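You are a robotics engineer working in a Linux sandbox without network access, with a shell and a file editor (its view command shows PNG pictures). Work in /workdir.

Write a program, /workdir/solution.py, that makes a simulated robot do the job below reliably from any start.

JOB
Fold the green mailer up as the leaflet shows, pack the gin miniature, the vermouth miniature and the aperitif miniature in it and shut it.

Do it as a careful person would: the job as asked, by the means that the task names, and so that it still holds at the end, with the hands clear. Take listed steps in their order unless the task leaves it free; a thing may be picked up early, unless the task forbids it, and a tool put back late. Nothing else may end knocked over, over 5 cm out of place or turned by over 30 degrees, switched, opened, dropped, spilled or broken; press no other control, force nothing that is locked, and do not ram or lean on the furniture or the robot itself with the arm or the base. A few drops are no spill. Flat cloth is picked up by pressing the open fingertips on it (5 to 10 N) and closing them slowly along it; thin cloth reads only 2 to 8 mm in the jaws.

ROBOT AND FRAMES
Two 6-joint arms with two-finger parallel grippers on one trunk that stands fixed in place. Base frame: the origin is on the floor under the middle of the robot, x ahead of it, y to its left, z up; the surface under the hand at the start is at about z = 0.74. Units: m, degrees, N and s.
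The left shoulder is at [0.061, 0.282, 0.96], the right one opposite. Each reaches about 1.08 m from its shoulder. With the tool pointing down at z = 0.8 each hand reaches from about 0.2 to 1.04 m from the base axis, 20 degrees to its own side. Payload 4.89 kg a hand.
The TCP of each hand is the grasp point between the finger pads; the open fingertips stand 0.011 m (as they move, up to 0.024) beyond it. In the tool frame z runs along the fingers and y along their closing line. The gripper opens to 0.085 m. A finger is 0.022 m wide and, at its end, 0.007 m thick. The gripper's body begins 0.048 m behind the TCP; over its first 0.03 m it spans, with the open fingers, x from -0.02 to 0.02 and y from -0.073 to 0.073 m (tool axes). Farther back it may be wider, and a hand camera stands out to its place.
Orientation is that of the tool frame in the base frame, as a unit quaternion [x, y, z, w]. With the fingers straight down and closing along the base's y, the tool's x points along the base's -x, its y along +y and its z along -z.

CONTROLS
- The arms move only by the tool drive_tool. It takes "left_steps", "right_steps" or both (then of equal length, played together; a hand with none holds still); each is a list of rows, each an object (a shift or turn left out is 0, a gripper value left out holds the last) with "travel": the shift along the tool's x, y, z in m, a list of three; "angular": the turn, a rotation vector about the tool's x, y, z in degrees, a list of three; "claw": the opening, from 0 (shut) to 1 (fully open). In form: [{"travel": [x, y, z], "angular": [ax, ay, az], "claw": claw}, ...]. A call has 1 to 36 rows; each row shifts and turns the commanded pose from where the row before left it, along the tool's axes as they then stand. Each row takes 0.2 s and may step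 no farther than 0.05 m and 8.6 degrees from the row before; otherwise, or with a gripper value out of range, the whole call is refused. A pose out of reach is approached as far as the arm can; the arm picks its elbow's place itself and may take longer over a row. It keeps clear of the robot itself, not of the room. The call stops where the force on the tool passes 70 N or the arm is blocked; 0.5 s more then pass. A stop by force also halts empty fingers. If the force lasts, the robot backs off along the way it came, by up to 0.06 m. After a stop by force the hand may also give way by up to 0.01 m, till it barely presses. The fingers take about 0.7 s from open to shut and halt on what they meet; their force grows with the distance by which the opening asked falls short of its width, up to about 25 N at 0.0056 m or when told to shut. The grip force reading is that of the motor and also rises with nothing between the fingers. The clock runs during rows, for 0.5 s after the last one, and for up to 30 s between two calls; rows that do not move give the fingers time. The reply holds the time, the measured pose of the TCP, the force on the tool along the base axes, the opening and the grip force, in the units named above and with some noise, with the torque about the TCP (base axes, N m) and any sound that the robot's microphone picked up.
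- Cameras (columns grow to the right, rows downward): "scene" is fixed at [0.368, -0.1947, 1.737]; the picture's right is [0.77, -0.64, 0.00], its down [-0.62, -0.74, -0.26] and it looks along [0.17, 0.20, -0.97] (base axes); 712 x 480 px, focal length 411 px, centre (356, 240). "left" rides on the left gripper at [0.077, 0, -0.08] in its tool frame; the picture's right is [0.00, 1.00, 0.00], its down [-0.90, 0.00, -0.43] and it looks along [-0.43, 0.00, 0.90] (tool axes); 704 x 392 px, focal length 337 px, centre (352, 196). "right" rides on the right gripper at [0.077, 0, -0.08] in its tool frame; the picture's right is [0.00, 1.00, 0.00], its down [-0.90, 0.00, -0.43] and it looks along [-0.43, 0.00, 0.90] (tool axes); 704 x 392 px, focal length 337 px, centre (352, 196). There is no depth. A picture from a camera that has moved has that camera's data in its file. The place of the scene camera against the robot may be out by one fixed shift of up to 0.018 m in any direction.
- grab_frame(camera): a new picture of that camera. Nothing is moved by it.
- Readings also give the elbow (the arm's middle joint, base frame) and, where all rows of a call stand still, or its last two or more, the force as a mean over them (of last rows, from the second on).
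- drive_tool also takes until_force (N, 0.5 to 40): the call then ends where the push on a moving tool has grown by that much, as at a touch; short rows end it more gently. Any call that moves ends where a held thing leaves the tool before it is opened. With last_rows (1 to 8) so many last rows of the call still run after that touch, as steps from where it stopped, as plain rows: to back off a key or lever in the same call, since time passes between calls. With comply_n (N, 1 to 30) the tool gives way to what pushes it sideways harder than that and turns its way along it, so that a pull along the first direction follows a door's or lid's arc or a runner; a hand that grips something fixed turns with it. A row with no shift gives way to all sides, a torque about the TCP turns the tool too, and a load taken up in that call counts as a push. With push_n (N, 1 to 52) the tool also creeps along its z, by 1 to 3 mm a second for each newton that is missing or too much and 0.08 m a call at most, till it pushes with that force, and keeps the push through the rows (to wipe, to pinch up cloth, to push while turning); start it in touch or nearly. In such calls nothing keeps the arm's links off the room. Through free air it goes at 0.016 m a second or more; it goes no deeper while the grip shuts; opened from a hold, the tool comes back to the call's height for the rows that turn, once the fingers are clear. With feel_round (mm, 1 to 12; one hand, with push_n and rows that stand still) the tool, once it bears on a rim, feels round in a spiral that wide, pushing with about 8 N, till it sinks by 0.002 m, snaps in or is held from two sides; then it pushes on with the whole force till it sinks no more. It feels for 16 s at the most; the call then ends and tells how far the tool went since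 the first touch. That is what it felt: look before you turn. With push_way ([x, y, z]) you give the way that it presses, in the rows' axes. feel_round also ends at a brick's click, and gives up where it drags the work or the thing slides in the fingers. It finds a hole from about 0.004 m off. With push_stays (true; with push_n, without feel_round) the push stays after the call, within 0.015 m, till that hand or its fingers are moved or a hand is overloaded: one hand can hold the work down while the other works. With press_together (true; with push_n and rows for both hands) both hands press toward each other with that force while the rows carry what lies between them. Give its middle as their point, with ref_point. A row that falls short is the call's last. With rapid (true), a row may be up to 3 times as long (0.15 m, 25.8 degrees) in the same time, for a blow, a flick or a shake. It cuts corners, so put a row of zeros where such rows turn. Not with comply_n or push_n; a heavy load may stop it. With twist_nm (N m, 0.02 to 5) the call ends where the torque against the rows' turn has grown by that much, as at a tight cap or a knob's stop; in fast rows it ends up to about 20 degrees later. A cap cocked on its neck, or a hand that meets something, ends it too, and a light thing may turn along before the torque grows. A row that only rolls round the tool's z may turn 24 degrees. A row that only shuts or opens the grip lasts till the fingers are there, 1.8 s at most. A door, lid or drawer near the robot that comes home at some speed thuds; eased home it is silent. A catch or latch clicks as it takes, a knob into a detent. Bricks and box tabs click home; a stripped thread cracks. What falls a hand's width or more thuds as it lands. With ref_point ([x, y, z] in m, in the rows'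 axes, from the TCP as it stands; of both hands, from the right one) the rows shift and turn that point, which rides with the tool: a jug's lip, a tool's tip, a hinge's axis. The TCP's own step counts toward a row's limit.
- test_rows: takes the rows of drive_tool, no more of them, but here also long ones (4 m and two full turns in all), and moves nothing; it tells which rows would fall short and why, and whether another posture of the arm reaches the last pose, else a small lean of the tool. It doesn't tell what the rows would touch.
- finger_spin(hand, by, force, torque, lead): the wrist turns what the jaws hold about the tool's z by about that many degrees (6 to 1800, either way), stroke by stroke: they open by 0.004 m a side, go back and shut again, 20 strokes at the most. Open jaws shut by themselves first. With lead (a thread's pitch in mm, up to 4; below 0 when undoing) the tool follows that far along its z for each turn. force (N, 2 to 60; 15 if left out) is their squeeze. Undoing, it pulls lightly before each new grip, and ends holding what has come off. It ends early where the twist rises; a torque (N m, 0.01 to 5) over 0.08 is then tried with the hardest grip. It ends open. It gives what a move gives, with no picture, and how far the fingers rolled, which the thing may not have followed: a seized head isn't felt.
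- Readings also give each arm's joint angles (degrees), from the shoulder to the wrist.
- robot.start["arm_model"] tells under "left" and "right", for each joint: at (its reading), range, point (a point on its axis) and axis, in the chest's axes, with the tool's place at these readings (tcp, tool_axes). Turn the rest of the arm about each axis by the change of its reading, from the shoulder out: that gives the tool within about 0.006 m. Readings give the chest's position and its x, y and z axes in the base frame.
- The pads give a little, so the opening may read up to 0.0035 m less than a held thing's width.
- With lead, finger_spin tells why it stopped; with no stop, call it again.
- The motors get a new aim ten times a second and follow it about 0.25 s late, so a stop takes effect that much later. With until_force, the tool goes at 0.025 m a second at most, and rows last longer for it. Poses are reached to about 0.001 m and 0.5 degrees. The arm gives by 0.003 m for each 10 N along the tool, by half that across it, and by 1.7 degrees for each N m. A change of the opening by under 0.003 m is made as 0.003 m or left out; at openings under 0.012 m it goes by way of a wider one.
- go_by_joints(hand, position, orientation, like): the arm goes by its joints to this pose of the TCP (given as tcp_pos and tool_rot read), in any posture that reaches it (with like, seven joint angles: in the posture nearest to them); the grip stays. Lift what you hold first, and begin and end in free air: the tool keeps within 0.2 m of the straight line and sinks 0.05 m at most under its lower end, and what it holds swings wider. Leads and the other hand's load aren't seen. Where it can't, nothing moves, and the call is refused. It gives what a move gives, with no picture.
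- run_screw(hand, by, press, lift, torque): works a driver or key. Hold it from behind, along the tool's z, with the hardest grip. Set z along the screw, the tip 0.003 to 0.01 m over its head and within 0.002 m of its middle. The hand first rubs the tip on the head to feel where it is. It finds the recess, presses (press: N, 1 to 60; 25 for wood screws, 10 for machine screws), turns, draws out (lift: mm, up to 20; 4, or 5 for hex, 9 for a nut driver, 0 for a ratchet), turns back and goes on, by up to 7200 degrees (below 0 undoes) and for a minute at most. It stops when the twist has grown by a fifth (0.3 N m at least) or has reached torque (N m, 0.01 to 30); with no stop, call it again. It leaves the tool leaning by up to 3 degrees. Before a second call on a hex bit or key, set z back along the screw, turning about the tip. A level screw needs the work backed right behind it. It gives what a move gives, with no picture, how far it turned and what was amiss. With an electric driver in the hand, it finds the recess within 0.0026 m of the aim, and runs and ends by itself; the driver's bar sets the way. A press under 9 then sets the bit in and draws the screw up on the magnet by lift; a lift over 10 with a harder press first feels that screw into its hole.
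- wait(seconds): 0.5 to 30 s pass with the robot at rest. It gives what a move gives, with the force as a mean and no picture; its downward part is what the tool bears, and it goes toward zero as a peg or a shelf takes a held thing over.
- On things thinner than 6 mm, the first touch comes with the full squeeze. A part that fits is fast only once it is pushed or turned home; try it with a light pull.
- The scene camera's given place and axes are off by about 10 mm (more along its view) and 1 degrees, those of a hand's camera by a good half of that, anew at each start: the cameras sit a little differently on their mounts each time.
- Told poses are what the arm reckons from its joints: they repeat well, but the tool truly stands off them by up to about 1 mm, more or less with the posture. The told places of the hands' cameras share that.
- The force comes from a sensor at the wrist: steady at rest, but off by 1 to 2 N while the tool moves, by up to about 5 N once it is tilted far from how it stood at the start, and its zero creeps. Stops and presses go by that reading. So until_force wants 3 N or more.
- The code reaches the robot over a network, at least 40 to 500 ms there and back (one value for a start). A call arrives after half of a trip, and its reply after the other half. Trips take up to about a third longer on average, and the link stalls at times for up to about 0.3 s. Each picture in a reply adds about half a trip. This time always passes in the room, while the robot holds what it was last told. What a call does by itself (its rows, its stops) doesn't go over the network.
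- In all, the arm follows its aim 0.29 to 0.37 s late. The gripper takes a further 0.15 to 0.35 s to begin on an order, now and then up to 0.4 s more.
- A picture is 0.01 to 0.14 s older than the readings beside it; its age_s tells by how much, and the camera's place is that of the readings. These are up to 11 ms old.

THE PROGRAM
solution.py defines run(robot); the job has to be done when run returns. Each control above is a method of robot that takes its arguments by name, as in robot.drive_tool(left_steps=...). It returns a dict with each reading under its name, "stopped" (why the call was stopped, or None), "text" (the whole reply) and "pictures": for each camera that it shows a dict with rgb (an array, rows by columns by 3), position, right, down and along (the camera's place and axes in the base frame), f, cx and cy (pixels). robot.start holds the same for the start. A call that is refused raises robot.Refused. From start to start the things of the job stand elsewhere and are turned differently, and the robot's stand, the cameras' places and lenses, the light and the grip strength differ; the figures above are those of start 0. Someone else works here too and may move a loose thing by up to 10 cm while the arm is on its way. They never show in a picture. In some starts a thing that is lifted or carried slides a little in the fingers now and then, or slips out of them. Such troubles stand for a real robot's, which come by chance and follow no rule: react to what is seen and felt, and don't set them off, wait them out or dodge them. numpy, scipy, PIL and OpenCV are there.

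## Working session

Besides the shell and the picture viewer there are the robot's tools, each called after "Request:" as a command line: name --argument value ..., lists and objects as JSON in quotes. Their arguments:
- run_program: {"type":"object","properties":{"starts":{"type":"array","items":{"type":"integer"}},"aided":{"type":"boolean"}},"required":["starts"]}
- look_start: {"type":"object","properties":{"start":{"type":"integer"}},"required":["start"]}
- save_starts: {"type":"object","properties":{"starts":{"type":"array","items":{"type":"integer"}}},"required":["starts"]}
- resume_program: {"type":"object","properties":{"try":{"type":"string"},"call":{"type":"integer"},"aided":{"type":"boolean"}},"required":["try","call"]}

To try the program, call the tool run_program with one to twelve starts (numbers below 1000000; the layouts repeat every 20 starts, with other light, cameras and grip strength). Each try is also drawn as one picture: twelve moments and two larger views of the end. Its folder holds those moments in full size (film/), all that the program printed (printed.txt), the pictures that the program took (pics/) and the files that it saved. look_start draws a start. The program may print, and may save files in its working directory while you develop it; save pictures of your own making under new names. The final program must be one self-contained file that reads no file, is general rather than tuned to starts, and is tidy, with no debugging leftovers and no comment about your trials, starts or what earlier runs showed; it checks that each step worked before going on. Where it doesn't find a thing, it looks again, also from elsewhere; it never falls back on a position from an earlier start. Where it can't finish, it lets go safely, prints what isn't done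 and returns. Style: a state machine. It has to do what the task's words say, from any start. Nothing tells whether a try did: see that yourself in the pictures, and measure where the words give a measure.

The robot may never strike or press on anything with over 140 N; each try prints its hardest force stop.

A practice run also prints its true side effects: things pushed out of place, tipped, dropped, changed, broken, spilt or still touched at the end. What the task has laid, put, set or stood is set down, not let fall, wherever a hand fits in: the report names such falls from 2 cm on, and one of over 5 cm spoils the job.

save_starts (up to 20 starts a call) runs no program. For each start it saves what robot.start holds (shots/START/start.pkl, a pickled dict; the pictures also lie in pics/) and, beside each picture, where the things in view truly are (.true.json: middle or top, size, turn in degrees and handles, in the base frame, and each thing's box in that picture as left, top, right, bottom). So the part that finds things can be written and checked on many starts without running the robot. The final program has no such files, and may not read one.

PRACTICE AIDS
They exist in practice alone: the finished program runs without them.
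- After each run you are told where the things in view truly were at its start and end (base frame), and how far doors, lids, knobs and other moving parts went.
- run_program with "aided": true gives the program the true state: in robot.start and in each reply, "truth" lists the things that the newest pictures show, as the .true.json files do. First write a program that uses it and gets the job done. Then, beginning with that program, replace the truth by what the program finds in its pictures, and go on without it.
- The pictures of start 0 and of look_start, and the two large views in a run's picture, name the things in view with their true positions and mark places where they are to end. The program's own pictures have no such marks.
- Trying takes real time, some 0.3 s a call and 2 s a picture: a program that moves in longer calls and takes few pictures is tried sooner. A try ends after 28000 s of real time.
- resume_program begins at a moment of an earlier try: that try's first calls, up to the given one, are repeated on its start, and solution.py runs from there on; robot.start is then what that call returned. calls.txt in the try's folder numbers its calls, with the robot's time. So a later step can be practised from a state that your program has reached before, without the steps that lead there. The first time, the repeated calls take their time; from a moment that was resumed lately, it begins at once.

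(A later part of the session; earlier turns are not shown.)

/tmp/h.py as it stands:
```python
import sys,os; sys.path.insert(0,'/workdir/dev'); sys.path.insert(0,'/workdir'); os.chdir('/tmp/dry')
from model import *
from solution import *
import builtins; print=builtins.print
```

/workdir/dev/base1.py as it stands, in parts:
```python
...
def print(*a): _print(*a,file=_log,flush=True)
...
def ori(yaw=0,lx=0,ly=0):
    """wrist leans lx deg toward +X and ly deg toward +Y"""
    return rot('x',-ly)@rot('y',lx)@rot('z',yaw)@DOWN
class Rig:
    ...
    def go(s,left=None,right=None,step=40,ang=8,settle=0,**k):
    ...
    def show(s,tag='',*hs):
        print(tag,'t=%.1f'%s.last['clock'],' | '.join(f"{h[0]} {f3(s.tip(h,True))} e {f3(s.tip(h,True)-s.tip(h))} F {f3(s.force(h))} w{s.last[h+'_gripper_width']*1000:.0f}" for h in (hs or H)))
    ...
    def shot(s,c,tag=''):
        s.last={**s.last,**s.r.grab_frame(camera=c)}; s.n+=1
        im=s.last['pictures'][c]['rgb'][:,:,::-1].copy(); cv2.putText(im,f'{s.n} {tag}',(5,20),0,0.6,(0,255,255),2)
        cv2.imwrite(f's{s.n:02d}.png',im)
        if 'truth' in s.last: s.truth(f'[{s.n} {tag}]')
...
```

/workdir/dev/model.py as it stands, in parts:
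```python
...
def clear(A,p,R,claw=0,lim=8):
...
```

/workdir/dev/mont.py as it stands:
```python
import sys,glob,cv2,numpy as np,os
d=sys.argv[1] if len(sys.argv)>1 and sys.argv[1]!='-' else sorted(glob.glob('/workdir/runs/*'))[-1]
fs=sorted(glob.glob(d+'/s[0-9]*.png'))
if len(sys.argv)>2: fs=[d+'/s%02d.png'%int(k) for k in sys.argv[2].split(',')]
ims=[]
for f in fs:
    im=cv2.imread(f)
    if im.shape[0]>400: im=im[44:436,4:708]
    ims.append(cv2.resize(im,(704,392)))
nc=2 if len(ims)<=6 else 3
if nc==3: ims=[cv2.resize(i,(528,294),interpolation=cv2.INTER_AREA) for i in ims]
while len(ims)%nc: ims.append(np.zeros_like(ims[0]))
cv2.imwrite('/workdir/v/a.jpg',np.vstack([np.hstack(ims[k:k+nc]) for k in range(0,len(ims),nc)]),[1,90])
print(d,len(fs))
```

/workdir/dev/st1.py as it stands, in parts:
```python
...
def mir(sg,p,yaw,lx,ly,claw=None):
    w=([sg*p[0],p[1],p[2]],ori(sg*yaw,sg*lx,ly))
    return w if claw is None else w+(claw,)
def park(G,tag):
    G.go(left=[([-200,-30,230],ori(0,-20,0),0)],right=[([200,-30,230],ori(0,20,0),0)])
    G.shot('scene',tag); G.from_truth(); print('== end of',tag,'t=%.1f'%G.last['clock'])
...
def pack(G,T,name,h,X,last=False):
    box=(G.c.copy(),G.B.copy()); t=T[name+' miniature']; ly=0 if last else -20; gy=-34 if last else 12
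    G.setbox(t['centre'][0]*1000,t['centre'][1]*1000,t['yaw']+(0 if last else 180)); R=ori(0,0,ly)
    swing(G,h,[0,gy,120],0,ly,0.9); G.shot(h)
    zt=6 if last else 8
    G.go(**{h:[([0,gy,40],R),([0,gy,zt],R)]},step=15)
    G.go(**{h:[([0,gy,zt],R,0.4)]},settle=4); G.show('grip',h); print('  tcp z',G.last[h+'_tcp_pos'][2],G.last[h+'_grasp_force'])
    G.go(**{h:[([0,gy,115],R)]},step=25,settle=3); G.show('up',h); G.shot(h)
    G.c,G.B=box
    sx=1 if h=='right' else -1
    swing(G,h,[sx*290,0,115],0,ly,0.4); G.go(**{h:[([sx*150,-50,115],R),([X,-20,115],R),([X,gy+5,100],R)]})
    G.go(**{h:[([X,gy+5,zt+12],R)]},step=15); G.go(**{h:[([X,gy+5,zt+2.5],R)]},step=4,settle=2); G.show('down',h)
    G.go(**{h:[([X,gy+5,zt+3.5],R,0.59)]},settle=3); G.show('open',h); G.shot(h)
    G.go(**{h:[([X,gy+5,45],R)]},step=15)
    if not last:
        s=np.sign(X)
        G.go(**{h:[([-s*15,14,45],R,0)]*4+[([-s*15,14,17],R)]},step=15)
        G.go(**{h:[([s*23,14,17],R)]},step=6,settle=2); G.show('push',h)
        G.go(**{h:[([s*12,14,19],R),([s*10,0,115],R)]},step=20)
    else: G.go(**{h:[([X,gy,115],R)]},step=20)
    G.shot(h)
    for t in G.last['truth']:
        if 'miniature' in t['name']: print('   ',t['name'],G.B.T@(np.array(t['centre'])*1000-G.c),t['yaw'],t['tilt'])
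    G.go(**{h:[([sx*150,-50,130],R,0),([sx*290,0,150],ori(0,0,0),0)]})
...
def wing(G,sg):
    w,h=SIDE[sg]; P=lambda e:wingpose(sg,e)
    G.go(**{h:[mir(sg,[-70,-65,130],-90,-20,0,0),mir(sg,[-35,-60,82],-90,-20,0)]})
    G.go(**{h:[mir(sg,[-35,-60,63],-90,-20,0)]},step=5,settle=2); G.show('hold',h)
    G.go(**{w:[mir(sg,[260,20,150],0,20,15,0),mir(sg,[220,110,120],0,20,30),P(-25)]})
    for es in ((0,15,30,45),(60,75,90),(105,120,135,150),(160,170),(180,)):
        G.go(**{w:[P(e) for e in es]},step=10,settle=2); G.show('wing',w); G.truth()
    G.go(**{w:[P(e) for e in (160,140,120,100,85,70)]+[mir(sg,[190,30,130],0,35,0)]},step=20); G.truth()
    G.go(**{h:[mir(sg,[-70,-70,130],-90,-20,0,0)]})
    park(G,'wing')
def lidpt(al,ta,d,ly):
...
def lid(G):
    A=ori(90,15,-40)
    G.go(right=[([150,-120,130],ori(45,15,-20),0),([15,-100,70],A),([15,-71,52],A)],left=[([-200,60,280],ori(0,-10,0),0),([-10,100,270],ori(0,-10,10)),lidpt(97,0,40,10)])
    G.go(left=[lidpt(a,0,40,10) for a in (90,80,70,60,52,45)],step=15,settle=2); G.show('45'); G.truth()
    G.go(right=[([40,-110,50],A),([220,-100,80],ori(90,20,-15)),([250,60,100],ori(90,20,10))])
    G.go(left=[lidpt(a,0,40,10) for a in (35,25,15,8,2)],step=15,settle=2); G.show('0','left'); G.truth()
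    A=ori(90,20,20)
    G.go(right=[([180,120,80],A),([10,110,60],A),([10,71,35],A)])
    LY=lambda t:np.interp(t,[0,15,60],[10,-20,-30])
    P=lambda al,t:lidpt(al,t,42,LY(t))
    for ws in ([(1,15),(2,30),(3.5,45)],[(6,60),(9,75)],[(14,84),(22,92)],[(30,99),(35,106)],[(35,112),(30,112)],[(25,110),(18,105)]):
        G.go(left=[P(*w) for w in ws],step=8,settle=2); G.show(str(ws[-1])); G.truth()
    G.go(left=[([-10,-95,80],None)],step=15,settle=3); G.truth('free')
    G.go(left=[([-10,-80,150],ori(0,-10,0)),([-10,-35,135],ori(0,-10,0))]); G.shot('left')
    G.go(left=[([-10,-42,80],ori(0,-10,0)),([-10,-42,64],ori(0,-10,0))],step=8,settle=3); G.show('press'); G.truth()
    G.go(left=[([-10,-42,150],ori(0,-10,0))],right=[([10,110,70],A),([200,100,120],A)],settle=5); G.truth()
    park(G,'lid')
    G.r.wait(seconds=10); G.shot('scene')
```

```bash
cd /workdir && dev/L; python3 dev/mont.py
```

```text
[1 ] T: [556.  10. 741.] -74 0 LIW=86 LLW=92 LOW=90 LWT=93 RBE=90 RIW=96 RLW=94 ROW=90 RWT=83 TF=1
45 t=519.2 l -10.3,-39.3,175.4 e -0.3,-0.8,0.4 F 0.4,1.4,0.9 w0 | r 13.8,-72.5,53.2 e -1.2,-1.5,1.2 F 0.1,-0.1,2.2 w0
 T: [-0.3 -1.   1. ] -74 0 FW=91 L=42 TF=3
0 t=525.4 l -9.8,-108.3,79.3 e 0.2,-1.9,4.0 F 0.2,-0.5,7.3 w0
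 T: [-0.3 -1.  11. ] -74 9 L=77 TF=29
(3.5, 45) t=531.0 l -9.9,-100.1,43.3 e 0.1,-2.3,1.4 F -1.3,-2.0,2.6 w0 | r 8.8,70.1,35.3 e -1.2,-0.9,0.3 F 1.8,2.6,-1.0 w0
 T: [-0.4  2.2  1. ] -74 0 BW=91 LBE=90 TF=62
(9, 75) t=532.8 l -10.2,-84.8,41.7 e -0.2,-2.6,0.5 F -0.8,-3.3,-0.1 w0 | r 8.7,70.4,35.3 e -1.3,-0.6,0.3 F 1.7,2.9,-1.2 w0
 T: [-0.4  2.2  1. ] -75 0 L=74 TF=79
(22, 92) t=534.9 l -9.8,-74.6,65.4 e 0.2,-2.0,0.4 F -1.2,-3.1,0.0 w0 | r 8.7,70.2,35.3 e -1.3,-0.8,0.3 F 2.0,2.5,-1.0 w0
 T: [-0.4  2.2  1. ] -75 0 L=61 TF=93
(35, 106) t=536.8 l -10.3,-61.3,88.0 e -0.3,-1.7,0.4 F -0.1,-3.3,-0.2 w0 | r 8.7,70.1,35.5 e -1.3,-0.9,0.5 F 1.3,2.2,-0.4 w0
 T: [-0.4  2.2  1. ] -75 0 L=49 TF=104
(30, 112) t=538.5 l -10.1,-58.9,77.5 e -0.1,-1.7,0.6 F -0.1,-2.1,-0.3 w0 | r 8.7,70.2,35.5 e -1.3,-0.8,0.5 F 1.3,2.6,-0.4 w0
 T: [-0.4  2.2  1. ] -75 0 L=53 TF=109
(18, 105) t=540.5 l -9.2,-64.4,59.8 e 0.8,-1.0,5.2 F 0.9,-2.2,9.9 w0 | r 8.7,70.0,35.5 e -1.3,-1.0,0.5 F 1.3,2.5,-0.6 w0
 T: [-0.4  2.2  1. ] -75 0 L=62 TF=106
free T: [-0.7  1.2  1. ] -75 0 FW=90 TF=105
[2 ] T: [-0.7  1.2  1. ] -75 0 
  OFF left [-0.3  0.2 25.1] 
press t=547.6 l -10.3,-41.8,89.1 e -0.3,0.2,25.1 F -11.1,-3.3,57.0 w0 | r 8.5,69.8,35.5 e -1.5,-1.2,0.5 F 2.0,2.6,-2.4 w0
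 T: [-0.7  1.2  1. ] -75 0 BW=90 FW=89 LLW=90 L=78 TF=99
 T: [-0.7  1.2  1. ] -75 0 LLW=91
[3 lid] T: [-0.7  1.2  1. ] -75 0 
== end of lid t=553.9
[4 ] T: [0. 0. 1.] -75 0 
/workdir/runs/035_start9 4
```

```bash
cd /workdir && python3 - <<'E'
s=open('dev/st1.py').read()
a=s.index("    G.go(**{h:[([X,gy+5,45],R)]},step=15)\n    if not last:"); b=s.index("    G.shot(h)\n    for t in G.last['truth']")
s=s[:a]+'''    if not last:
        s=np.sign(X)
        def P(x,l,up=0):
            Q=ori(0,-s*l,ly); return (np.array([s*x,gy+5,11.5])+Q@[0,-s*25,-up],Q)
        G.go(**{h:[P(-3,10),P(5,20),P(18,28),P(30,30)]},step=6,settle=2); G.show('push',h)
        G.go(**{h:[P(26,30),P(26,30,30),([0,0,80],R),([0,-10,115],R)]},step=20)
    else: G.go(**{h:[([X,gy+5,45],R),([X,gy,115],R)]},step=20)
'''+s[b:]
s=s.replace("gy=-34 if last else 12","gy=-36 if last else 12").replace("zt=6 if last else 8","zt=8").replace("([X,-20,115],R),([X,gy+5,100],R)","([X,gy-15,115],R),([X,gy+5,100],R)")
s=s.replace("(160,170),(180,)):","(160,169)):").replace("    G.go(**{h:[mir(sg,[-70,-70,130],-90,-20,0,0)]})\n    park(G,'wing')","    G.go(**{h:[mir(sg,[-35,-60,80],-90,-20,0),mir(sg,[-70,-90,130],-90,-20,0,0)]})\n    park(G,'wing')")
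s=s.replace("[(25,110),(18,105)]","[(26,110),(22,107)]").replace("G.go(left=[([-10,-42,80],ori(0,-10,0)),([-10,-42,64],ori(0,-10,0))],step=8,settle=3)","G.go(left=[([-10,-42,80],ori(0,-10,0)),([-10,-42,62],ori(0,-10,0))],step=8,settle=3,until_force=20)")
open('dev/st1.py','w').write(s)
E
cat > /tmp/s.py <<'E'
exec(open('/tmp/h.py').read())
A=dict(FW=89,BW=89,RFE=90,RBE=90,LFE=90,LBE=90,ROW=90,RWT=90,RIW=90,LOW=90,LWT=90,LIW=90)
s=1
for x,l in ((-3,0),(-3,10),(5,20),(18,28),(30,30)):
    Q=ori(0,-s*l,-20); p=np.array([s*x,17,11.5])+Q@[0,-s*25,0]; print(p,clear(A,p,Q,.59,lim=12))
print(clear(A,np.array([0,-31,11.]),ori(0,0,0),.59,lim=12))
E
dev/mk 'packall(G); wing(G,1); wing(G,-1); lid(G)'; python3 /tmp/s.py
```

```text
[22.  17.  11.5] table:7.7p B:4.7p RFE:10.8f RWT:5.1l RIW:4.1l ROW:10.4l L:11.3k
[21.6 15.5 15.6] table:6.5p B:3.5p L:10.9k
[28.5 14.1 19.5] table:5.3p B:2.3p L:9.4k
[40.1 13.  22.5] table:4.4p B:1.4p L:7.6k
[51.7 12.7 23.2] table:4.2p B:1.2p RFE:7.3f RBE:7.3f RIW:4.1f ROW:10.7f RWT:7.3f L:7.0k
table:11.0p B:8.0p FW:7.8l
```

```bash
cd /workdir; ls; cat dev/base1.py
```

```text
__pycache__
dev
pics
runs
shots
solution.py
start0
v
import numpy as np, cv2, pickle
from scipy.spatial.transform import Rotation as Rot
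np.set_printoptions(precision=1,suppress=True,linewidth=200)
H=('left','right')
_log=open('log.txt','w')
_print=print
def print(*a): _print(*a,file=_log,flush=True)
def f3(v): return ','.join('%.1f'%x for x in v)
def unit(v):
    v=np.asarray(v,float); return v/np.linalg.norm(v)
def rot(ax,deg):
    v=np.zeros(3); v['xyz'.index(ax)]=np.radians(deg); return Rot.from_rotvec(v).as_matrix()
def tipext(claw):
    dy=claw*42.6-5.7
    return np.sqrt(57.5**2-dy**2)-44+11
DOWN=np.array([[0,-1,0],[-1,0,0],[0,0,-1.]])  # box frame: camera on -Y, tool y along -X
def ori(yaw=0,lx=0,ly=0):
    """wrist leans lx deg toward +X and ly deg toward +Y"""
    return rot('x',-ly)@rot('y',lx)@rot('z',yaw)@DOWN
class Rig:
    """mm; all poses in the box frame, of the fingertip middle"""
    def __init__(s,robot):
        s.r=robot; s.last=robot.start if 'left_tcp_pos' in robot.start else {**robot.start,**robot.wait(seconds=0.5)}; s.p={}; s.R={}; s.claw={}; s.n=0; s.seen={}
        for h in H: s.sync(h); s.claw[h]=float(np.clip(s.last[h+'_gripper_width']/0.085,0,1))
        s.B=np.eye(3); s.c=np.zeros(3)
    def sync(s,h):
        s.p[h]=np.array(s.last[h+'_tcp_pos'])*1000; s.R[h]=Rot.from_quat(s.last[h+'_tool_rot']).as_matrix()
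    def setbox(s,x,y,yaw): s.c=np.array([x,y,740.]); s.B=rot('z',yaw)
    def tip(s,h,meas=False):
        if meas: p=np.array(s.last[h+'_tcp_pos'])*1000; R=Rot.from_quat(s.last[h+'_tool_rot']).as_matrix()
        else: p,R=s.p[h],s.R[h]
        return s.B.T@(p+R[:,2]*tipext(s.claw[h])-s.c)
    def force(s,h): return s.B.T@np.array(s.last[h+'_wrist_force'])
    def go(s,left=None,right=None,step=40,ang=8,settle=0,**k):
        W={h:w for h,w in (('left',left),('right',right)) if w is not None}
        N=max(len(w) for w in W.values()); rows={h:[] for h in W}
        for i in range(N):
            seg={}; n=1
            for h,ws in W.items():
                w=ws[min(i,len(ws)-1)]
                cl=w[2] if len(w)>2 else s.claw[h]
                Q=s.R[h] if len(w)<2 or w[1] is None else s.B@w[1]
                q=s.c+s.B@np.array(w[0],float)-Q[:,2]*tipext(cl)
                rv=Rot.from_matrix(s.R[h].T@Q).as_rotvec()
                n=max(n,int(np.ceil(max(np.linalg.norm(q-s.p[h])/step,np.degrees(np.linalg.norm(rv))/ang)-1e-6)))
                seg[h]=(q-s.p[h],rv,cl)
            for h,(d,rv,cl) in seg.items():
                for j in range(n):
                    rows[h].append({'travel':(s.R[h].T@d/n/1000).tolist(),'angular':np.degrees(rv/n).tolist(),'claw':cl})
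                    s.R[h]=s.R[h]@Rot.from_rotvec(rv/n).as_matrix()
                s.p[h]=s.p[h]+d; s.claw[h]=cl
        for h in W: rows[h]+=[{}]*settle
        n=len(next(iter(rows.values())))
        for i in range(0,n,36):
            s.last=s.r.drive_tool(**{h+'_steps':v[i:i+36] for h,v in rows.items()},**k)
            if 'out of reach' in s.last['text']: print(s.last['text'][:300]); raise SystemExit
            if s.last['stopped']:
                print('  stopped:',s.last['stopped'])
                for h in H: s.sync(h)
                break
        for h in W:
            e=s.tip(h,True)-s.tip(h)
            if np.linalg.norm(e)>20: print('  OFF',h,e,s.last['text'].split('clock')[0])
        t=s.last['text']
        for l in t.split('\n'):
            if l and not l.startswith(('clock','left_','right_','chest','left joints','right joints','stops so far','stopped in')): print('   >',l)
        return s.last
    def show(s,tag='',*hs):
        print(tag,'t=%.1f'%s.last['clock'],' | '.join(f"{h[0]} {f3(s.tip(h,True))} e {f3(s.tip(h,True)-s.tip(h))} F {f3(s.force(h))} w{s.last[h+'_gripper_width']*1000:.0f}" for h in (hs or H)))
    def truth(s,tag=''):
        T={t['name']:t for t in s.last['truth']}
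        m=T.get('green mailer')
        print(tag,'T:',f"{s.B.T@(np.array(m['centre'])*1000-s.c)} {m['yaw']:.0f} {m['tilt']}" if m else '',' '.join(f"{''.join(w[0] for w in n[13:].split()).upper()}={t['now']:.0f}" for n,t in sorted(T.items()) if 'now' in t and abs(t['now']-s.seen.get(n,0))>0.7))
        s.seen.update({n:t['now'] for n,t in T.items() if 'now' in t and abs(t['now']-s.seen.get(n,0))>0.7})
        return T
    def shot(s,c,tag=''):
        s.last={**s.last,**s.r.grab_frame(camera=c)}; s.n+=1
        im=s.last['pictures'][c]['rgb'][:,:,::-1].copy(); cv2.putText(im,f'{s.n} {tag}',(5,20),0,0.6,(0,255,255),2)
        cv2.imwrite(f's{s.n:02d}.png',im)
        if 'truth' in s.last: s.truth(f'[{s.n} {tag}]')
    def from_truth(s):
        if not any(t['name']=='green mailer' for t in s.last.get('truth',[])): s.shot('scene')
        T={t['name']:t for t in s.last['truth']}; m=T['green mailer']
        s.setbox(m['centre'][0]*1000,m['centre'][1]*1000,m['yaw'])
def sind(a): return np.sin(np.radians(a))
def cosd(a): return np.cos(np.radians(a))
def push2d(th,lean,L=65,d=22,half=11):
    """tip middle (u,z) from the hinge; u points from the panel to the base; lean>0: wrist toward the base"""
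    e=np.array([-cosd(th),sind(th)]); n=np.array([-sind(th),-cosd(th)])
    up=np.array([sind(lean),cosd(lean)]); fw=np.array([cosd(lean),-sind(lean)])
    if th<90+lean:
        E=L*e+1.5*n+[0,1.5]
        dd=min(d,(E[1]-1.5-max(0,-2*half*fw[1]*-1))/up[1]) if lean<0 else min(d,(E[1]-1.5)/up[1])
        c=E-dd*up
    else: c=(L-d)*e+1.5*n+[0,1.5]
    return c-half*fw
```

```bash
cd /workdir; cat dev/st1.py; cat dev/mk dev/L dev/mont.py
```

```text
SIDE={1:('right','left'),-1:('left','right')}
def mir(sg,p,yaw,lx,ly,claw=None):
    w=([sg*p[0],p[1],p[2]],ori(sg*yaw,sg*lx,ly))
    return w if claw is None else w+(claw,)
def park(G,tag):
    G.go(left=[([-200,-30,230],ori(0,-20,0),0)],right=[([200,-30,230],ori(0,20,0),0)])
    G.shot('scene',tag); G.from_truth(); print('== end of',tag,'t=%.1f'%G.last['clock'])
def front(G):
    OL=ori(0,-20,15); OR=ori(0,0,1); X=22
    G.go(left=[([X,80,100],OL,0),([X,80,15],OL)],right=[([X,-135,100],OR,0),([X,-145,10],OR)])
    G.go(left=[([X,77,-3],OL)],right=[([X,-145,0],OR)],settle=2,step=5)
    def arc(a,r0): return ([X,59-11-r0*cosd(a),r0*sind(a)],OR)
    r0=179
    G.go(right=[arc(0,r0)],settle=2,step=3)
    G.go(right=[arc(a,r0+a*0.06) for a in (3,8,14,20,27,37)],settle=2,step=8)
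    G.go(right=[arc(25,r0),arc(20,r0),arc(15,r0+5),arc(15,r0+15)],settle=2,step=8)
    OU=ori(0,0,-35)
    G.go(right=[([X,-150,12],OU),([X,-112,12],OU)],step=10)
    OL=ori(-90,-30,0)
    G.go(left=[([X,80,30],None),([0,0,35],OL),([0,0,0],OL)],step=8,settle=2); G.shot('right'); G.from_truth()
    def P(th):
        lean=float(np.clip(th-115,-35,0)); u,z=push2d(th,lean,d=15); return ([X,-59+u,z],ori(0,0,lean))
    G.go(right=[P(a) for a in range(30,101,10)],settle=2,step=10); G.show('front'); G.truth()
    G.go(right=[P(a) for a in (80,60,45)]+[([X+10,-135,80],None)],step=15); G.truth('   back')
    OR=ori(90,40,0)
    G.go(right=[([200,-50,150],ori(45,30,0)),([200,230,100],OR,0),([120,259,30],OR)])
    def P(th,r=203):
        k=np.interp(th,[10,40,90],[0,0.7,1])
        return ([76-12*k,59+r*cosd(th)+np.interp(th,[10,60,110],[0,10,14]),r*sind(th)-22-8*k],ori(90,40,0))
    G.go(right=[([110,259,14],OR),P(10)],step=10,settle=2); G.show(); G.truth()
    G.go(right=[P(a) for a in (15,20,30,40,50,60,70,80,92)],step=20,settle=2); G.show(); G.truth()
    G.go(right=[P(a) for a in (70,50,35)]+[([150,240,130],None)],step=25); G.truth()
    G.go(left=[([-20,-15,100],OL)])
    park(G,'front')
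def back2(G):
    OL=ori(-90,-30,0); X=-20
    def P(th,L=239,d=25):
        u,z=push2d(th,0,L=L,d=d,half=8); return ([X,59-u,z+3],ori(90,20,0))
    G.go(left=[([-148,0,100],OL,0),([-148,0,20],OL)],right=[([200,200,260],ori(90,20,0)),([X,275,220],ori(90,20,0))])
    G.go(left=[([-148,0,-1],OL)],right=[([X,275,130],None)],step=12,settle=2); G.show(); G.truth()
    G.go(right=[P(a) for a in range(45,126,10)],step=25,settle=2); G.show(); G.truth()
    G.go(right=[P(130,160),P(135,100),P(140,80)],step=15,settle=2); G.show(); G.truth()
    for a in (150,160,168): G.go(right=[P(a,80)],step=3,settle=2); G.show('back'); G.truth()
    G.go(right=[P(150,80),P(140,80),P(130,160),P(120),P(100),P(80),P(70),([150,160,280],ori(90,20,0))],step=25); G.shot('left'); G.from_truth()
    X=-25
    def P(th):
        lean=float(np.clip(th-95,-35,0)); u,z=push2d(th,lean,d=15); return ([X,-59+u,z+1],ori(0,8,lean))
    G.go(right=[([220,30,230],ori(45,20,0)),([100,-130,150],ori(0,8,-20)),([X,-140,70],ori(0,8,-35)),P(35)])
    G.go(right=[P(a) for a in range(50,141,10)],settle=2,step=10); G.show('front'); G.truth()
    for a in (155,168): G.go(right=[P(a)],settle=2,step=3); G.show('front'); G.truth()
    G.go(right=[P(a) for a in range(160,60,-20)]+[([X,-110,100],None)],step=15); G.truth('   back')
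    G.go(left=[([-170,0,100],OL)])
    park(G,'back2')
def earpose(sg,fb,e,z=13,rho=44):
    E=[-55,0,45,90,135,170]
    if fb<0: yaw=0; lx=np.interp(e,E,[0,0,22,30,20,8]); ly=np.interp(e,E,[-15,-15,-15,-5,5,8])
    else: yaw=np.interp(e,E,[90,90,90,60,60,60]); lx=np.interp(e,E,[45,45,45,32,32,10]); ly=np.interp(e,E,[15,15,0,-18,-22,-30]); z+=2
    R=ori(yaw,lx,ly); n=np.array([sind(e),fb*cosd(e),0])
    sup=11*abs(n@R[:,0])+7.3*abs(n@R[:,1])+1.5
    c=np.array([90,fb*59.,0])+rho*np.array([cosd(e),-fb*sind(e),0])+sup*n
    return mir(sg,[c[0],c[1],z],yaw,lx,ly)
def ears(G,sg):
    w,h=SIDE[sg]
    G.go(**{h:[mir(sg,[-50,-12,110],-90,-15,0,0),mir(sg,[-45,-8,15],-90,-15,0)]})
    G.go(**{h:[mir(sg,[-45,-8,-5],-90,-15,0)]},step=6)
    for fb in (1,-1):
        P=lambda e,z=13:earpose(sg,fb,e,z)
        s=P(-50)
        G.go(**{w:[mir(sg,[200,fb*60,130],0 if fb<0 else 90,25,0),([sg*190,fb*140,110],s[1]),([sg*125,fb*140,30],s[1]),([sg*112,fb*125,15],s[1])]})
        for es in (range(-45,91,15),(105,120,135,150),(160,166)):
            G.go(**{w:[P(e) for e in es]},step=10,settle=2); G.show('ear',w); G.truth()
        G.go(**{w:[P(150),P(130,40),P(120,80),mir(sg,[150,-20,110],0 if fb<0 else 90,25,-10)]},step=15); G.truth()
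    G.go(**{h:[mir(sg,[-60,-12,110],-90,-12,0,0)]})
    park(G,'ears%d'%sg)
def hold(G,sg,X=-45):
    w,h=SIDE[sg]
    G.go(**{h:[mir(sg,[X-10,-8,110],-90,-10,0,0),mir(sg,[X,-8,15],-90,-10,0)]})
    G.go(**{h:[mir(sg,[X,-8,-5],-90,-10,0)]},step=6)
def square(G,sg):
    w,h=SIDE[sg]
    def P(th,L=239,d=25):
        u,z=push2d(th,0,L=L,d=d,half=8); return mir(sg,[50,59-u,z+3],90,25,0)
    G.go(**{w:[mir(sg,[200,120,280],90,25,0),mir(sg,[50,170,260],90,25,0),P(68)]})
    G.go(**{w:[P(a) for a in (80,88,93)]},step=15,settle=2); G.show('sq back',w); G.truth()
    G.go(**{w:[P(70),mir(sg,[200,120,260],90,25,0)]},step=30); G.truth()
    def P(th):
        u,z=push2d(th,-20,d=15); return mir(sg,[60,-59+u,z],0,10,-20)
    G.go(**{w:[mir(sg,[200,-100,150],0,10,-20),mir(sg,[60,-110,80],0,10,-20),P(60)]})
    G.go(**{w:[P(a) for a in (75,85,90)]},step=6,settle=2); G.show('sq front',w); G.truth()
    G.go(**{w:[P(60),mir(sg,[100,-110,100],0,10,-20),mir(sg,[220,-50,120],45,10,-10)]},step=30); G.truth()
def side_lift(G,sg):
    w,h=SIDE[sg]
    G.go(**{w:[mir(sg,[250,0,110],90,0,0,0),mir(sg,[250,0,12],90,0,0)]})
    G.go(**{w:[mir(sg,[250,0,-0.3],90,0,0)]},step=5,settle=2); G.show()
    def arc(a): 
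        r=np.interp(a,[0,8,15,25,45],[130.5,130.5,129,125.5,119]); return mir(sg,[93.4+11+r*cosd(a),0,-0.3+r*sind(a)],90,0,0)
    G.go(**{w:[arc(0)]},step=3,settle=2); G.show('pre',w)
    G.go(**{w:[arc(a) for a in (2,5,10)]},step=3,settle=2); G.show('',w); G.truth()
    G.go(**{w:[arc(a) for a in (15,20,25)]},step=8,settle=2); G.show('',w); G.truth()
    G.go(**{w:[arc(a) for a in (35,45)]},step=8,settle=2); G.show('',w); G.truth()
    G.go(**{w:[mir(sg,[225,0,55],90,0,0),mir(sg,[255,0,40],90,0,0)]},step=15,settle=2); G.shot(w)
def side_roll(G,sg):
    w,h=SIDE[sg]; LY=-8; T=np.array([90,66.5])
    def P(a):
        lean=np.interp(a,[30,90],[30,0]); E=np.array([93.4,1.5])+135*np.array([cosd(a),sind(a)])
        c=E-22*np.array([sind(lean),cosd(lean)])+12*np.array([cosd(lean),-sind(lean)])
        return mir(sg,[c[0],0,c[1]],0,lean,LY,0)
    G.go(**{w:[mir(sg,[260,0,30],0,35,0),mir(sg,[250,0,8],0,35,0)]})
    G.go(**{w:[mir(sg,[225,0,8],0,35,0)]+[P(a) for a in range(15,96,10)]},step=12,settle=2); G.show('up',w); G.truth()
    def S(x,z,op=70): return mir(sg,[x+op/2,0,z],0,0,LY,op/85.2)
    def Q(al,op=70,r=50):
        c=T+r*np.array([cosd(al),sind(al)])+3*np.array([sind(al),-cosd(al)])
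        return S(c[0]+7,c[1],op)
    G.go(**{w:[Q(105,0),Q(120,20),Q(135,50),Q(150,70),Q(165),Q(180)]},step=8,settle=2); G.show('',w); G.truth()
    def A(al,r):
        c=T+r*np.array([cosd(al),sind(al)])+4.8*np.array([sind(al),-cosd(al)]); return S(*c)
    G.go(**{w:[A(195,48),A(210,50),A(225,52),A(240,55),S(66,13),S(70,10)]},step=6,settle=2); G.show('',w); G.truth()
    G.go(**{w:[S(75,10.5),S(80,11.5),S(85,12.5)]},step=3,settle=2); G.show(''); G.truth()
    G.go(**{w:[S(78,11,24)]},step=8,settle=2); G.show('',w); G.truth()
    G.go(**{w:[S(90,11,0)]},step=5,settle=5); G.show('pinch',w); G.truth()
    G.go(**{w:[S(70,12,40)]},step=5,settle=2); G.show('open',w); G.truth()
    G.go(**{w:[S(70,85,40),S(90,85,0),S(90,85,0),S(90,85,0),S(90,74,0)]},step=20); G.truth()
    G.go(**{w:[S(90,58,0)]},step=3,settle=2); G.show('press',w); G.truth()
    G.go(**{w:[S(90,110,0)],h:[mir(sg,[-55,-8,110],-90,-10,0,0)]})
    park(G,'side')
def wrap(a): return (a+180)%360-180
def psi(R): return np.degrees(np.arctan2(-R[1,0],-R[0,0]))
def swing(G,h,p,yaw,ly,claw):
    a=psi(G.R[h]); fy=np.degrees(np.arctan2(G.B[1,0],G.B[0,0]))+90; b=wrap(fy+yaw); p0=G.tip(h)
    G.go(**{h:[(p0+(np.array(p)-p0)*t,rot('z',a+(b-a)*t-fy)@ori(0,0,ly),claw) for t in (1/3,2/3,1)]})
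def pack(G,T,name,h,X,last=False):
    box=(G.c.copy(),G.B.copy()); t=T[name+' miniature']; ly=0 if last else -20; gy=-36 if last else 12
    G.setbox(t['centre'][0]*1000,t['centre'][1]*1000,t['yaw']+(0 if last else 180)); R=ori(0,0,ly)
    swing(G,h,[0,gy,120],0,ly,0.9); G.shot(h)
    zt=8
    G.go(**{h:[([0,gy,40],R),([0,gy,zt],R)]},step=15)
    G.go(**{h:[([0,gy,zt],R,0.4)]},settle=4); G.show('grip',h); print('  tcp z',G.last[h+'_tcp_pos'][2],G.last[h+'_grasp_force'])
    G.go(**{h:[([0,gy,115],R)]},step=25,settle=3); G.show('up',h); G.shot(h)
    G.c,G.B=box
    sx=1 if h=='right' else -1
    swing(G,h,[sx*290,0,115],0,ly,0.4); G.go(**{h:[([sx*150,-50,115],R),([X,gy-15,115],R),([X,gy+5,100],R)]})
    G.go(**{h:[([X,gy+5,zt+12],R)]},step=15); G.go(**{h:[([X,gy+5,zt+2.5],R)]},step=4,settle=2); G.show('down',h)
    G.go(**{h:[([X,gy+5,zt+3.5],R,0.59)]},settle=3); G.show('open',h); G.shot(h)
    if not last:
        s=np.sign(X)
        def P(x,l,up=0):
            Q=ori(0,-s*l,ly); return (np.array([s*x,gy+5,11.5])+Q@[0,-s*25,-up],Q)
        G.go(**{h:[P(-3,10),P(5,20),P(18,28),P(30,30)]},step=6,settle=2); G.show('push',h)
        G.go(**{h:[P(26,30),P(26,30,30),([0,0,80],R),([0,-10,115],R)]},step=20)
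    else: G.go(**{h:[([X,gy+5,45],R),([X,gy,115],R)]},step=20)
    G.shot(h)
    for t in G.last['truth']:
        if 'miniature' in t['name']: print('   ',t['name'],G.B.T@(np.array(t['centre'])*1000-G.c),t['yaw'],t['tilt'])
    G.go(**{h:[([sx*150,-50,130],R,0),([sx*290,0,150],ori(0,0,0),0)]})
def packall(G):
    G.shot('scene'); G.from_truth(); T={t['name']:t for t in G.last['truth']}
    for n,c,y in (('gin',(.777,.257),93),('vermouth',(.693,.346),-60),('aperitif',(.711,-.203),-100)): T[n+' miniature']={'centre':c,'yaw':y}
    G.go(left=[([-290,0,150],ori(0,0,0),0)]); pack(G,T,'gin',"left",22); pack(G,T,"vermouth","left",-22); pack(G,T,'aperitif','right',0,True)
    park(G,'pack')
def wingpose(sg,e,z=108,rho=38):
    E=[0,30,60,90,120,150,170]
    yaw=np.interp(e,E,[0,0,0,20,30,10,0]); lx=np.interp(e,E,[20,30,42,45,35,25,15]); ly=np.interp(e,E,[30,28,15,0,-22,-33,-35])
    R=ori(yaw,lx,ly); n=np.array([sind(e),cosd(e),0]); sup=11*abs(n@R[:,0])+7.3*abs(n@R[:,1])+1.5
    return mir(sg,np.array([82,60.5,z])+rho*np.array([cosd(e),-sind(e),0])+sup*n,yaw,lx,ly,0)
def wing(G,sg):
    w,h=SIDE[sg]; P=lambda e:wingpose(sg,e)
    G.go(**{h:[mir(sg,[-70,-65,130],-90,-20,0,0),mir(sg,[-35,-60,82],-90,-20,0)]})
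    G.go(**{h:[mir(sg,[-35,-60,63],-90,-20,0)]},step=5,settle=2); G.show('hold',h)
    G.go(**{w:[mir(sg,[260,20,150],0,20,15,0),mir(sg,[220,110,120],0,20,30),P(-25)]})
    for es in ((0,15,30,45),(60,75,90),(105,120,135,150),(160,169)):
        G.go(**{w:[P(e) for e in es]},step=10,settle=2); G.show('wing',w); G.truth()
    G.go(**{w:[P(e) for e in (160,140,120,100,85,70)]+[mir(sg,[190,30,130],0,35,0)]},step=20); G.truth()
    G.go(**{h:[mir(sg,[-35,-60,80],-90,-20,0),mir(sg,[-70,-90,130],-90,-20,0,0)]})
    park(G,'wing')
def lidpt(al,ta,d,ly):
    """fingertip that touches the tuck d from its crease; al: lid's opening, ta: tuck's fold"""
    b=al-ta; u=np.array([-cosd(b),sind(b)]); n=np.array([sind(b),cosd(b)])
    c=np.array([59,66.5])+114.7*np.array([-cosd(al),sind(al)])+d*u+1.5*n
    f=np.array([cosd(ly),-sind(ly)]); c=c+11*np.sign(f@n)*f
    return ([-10,c[0],c[1]],ori(0,-10,ly),0)
def lid(G):
    A=ori(90,15,-40)
    G.go(right=[([150,-120,130],ori(45,15,-20),0),([15,-100,70],A),([15,-71,52],A)],left=[([-200,60,280],ori(0,-10,0),0),([-10,100,270],ori(0,-10,10)),lidpt(97,0,40,10)])
    G.go(left=[lidpt(a,0,40,10) for a in (90,80,70,60,52,45)],step=15,settle=2); G.show('45'); G.truth()
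    G.go(right=[([40,-110,50],A),([220,-100,80],ori(90,20,-15)),([250,60,100],ori(90,20,10))])
    G.go(left=[lidpt(a,0,40,10) for a in (35,25,15,8,2)],step=15,settle=2); G.show('0','left'); G.truth()
    A=ori(90,20,20)
    G.go(right=[([180,120,80],A),([10,110,60],A),([10,71,35],A)])
    LY=lambda t:np.interp(t,[0,15,60],[10,-20,-30])
    P=lambda al,t:lidpt(al,t,42,LY(t))
    for ws in ([(1,15),(2,30),(3.5,45)],[(6,60),(9,75)],[(14,84),(22,92)],[(30,99),(35,106)],[(35,112),(30,112)],[(26,110),(22,107)]):
        G.go(left=[P(*w) for w in ws],step=8,settle=2); G.show(str(ws[-1])); G.truth()
    G.go(left=[([-10,-95,80],None)],step=15,settle=3); G.truth('free')
    G.go(left=[([-10,-80,150],ori(0,-10,0)),([-10,-35,135],ori(0,-10,0))]); G.shot('left')
    G.go(left=[([-10,-42,80],ori(0,-10,0)),([-10,-42,62],ori(0,-10,0))],step=8,settle=3,until_force=20); G.show('press'); G.truth()
    G.go(left=[([-10,-42,150],ori(0,-10,0))],right=[([10,110,70],A),([200,100,120],A)],settle=5); G.truth()
    park(G,'lid')
    G.r.wait(seconds=10); G.shot('scene')
#!/bin/bash
# usage: dev/mk 'body of run'
cd /workdir; cat dev/base1.py dev/st1.py > solution.py
echo "def run(robot):" >> solution.py; echo "    G=Rig(robot)" >> solution.py; echo "    $1" >> solution.py
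python3 -m py_compile solution.py
#!/bin/bash
cut -c1-200 $(ls -d /workdir/runs/*|tail -1)/log.txt
import sys,glob,cv2,numpy as np,os
d=sys.argv[1] if len(sys.argv)>1 and sys.argv[1]!='-' else sorted(glob.glob('/workdir/runs/*'))[-1]
fs=sorted(glob.glob(d+'/s[0-9]*.png'))
if len(sys.argv)>2: fs=[d+'/s%02d.png'%int(k) for k in sys.argv[2].split(',')]
ims=[]
for f in fs:
    im=cv2.imread(f)
    if im.shape[0]>400: im=im[44:436,4:708]
    ims.append(cv2.resize(im,(704,392)))
nc=2 if len(ims)<=6 else 3
if nc==3: ims=[cv2.resize(i,(528,294),interpolation=cv2.INTER_AREA) for i in ims]
while len(ims)%nc: ims.append(np.zeros_like(ims[0]))
cv2.imwrite('/workdir/v/a.jpg',np.vstack([np.hstack(ims[k:k+nc]) for k in range(0,len(ims),nc)]),[1,90])
print(d,len(fs))
```

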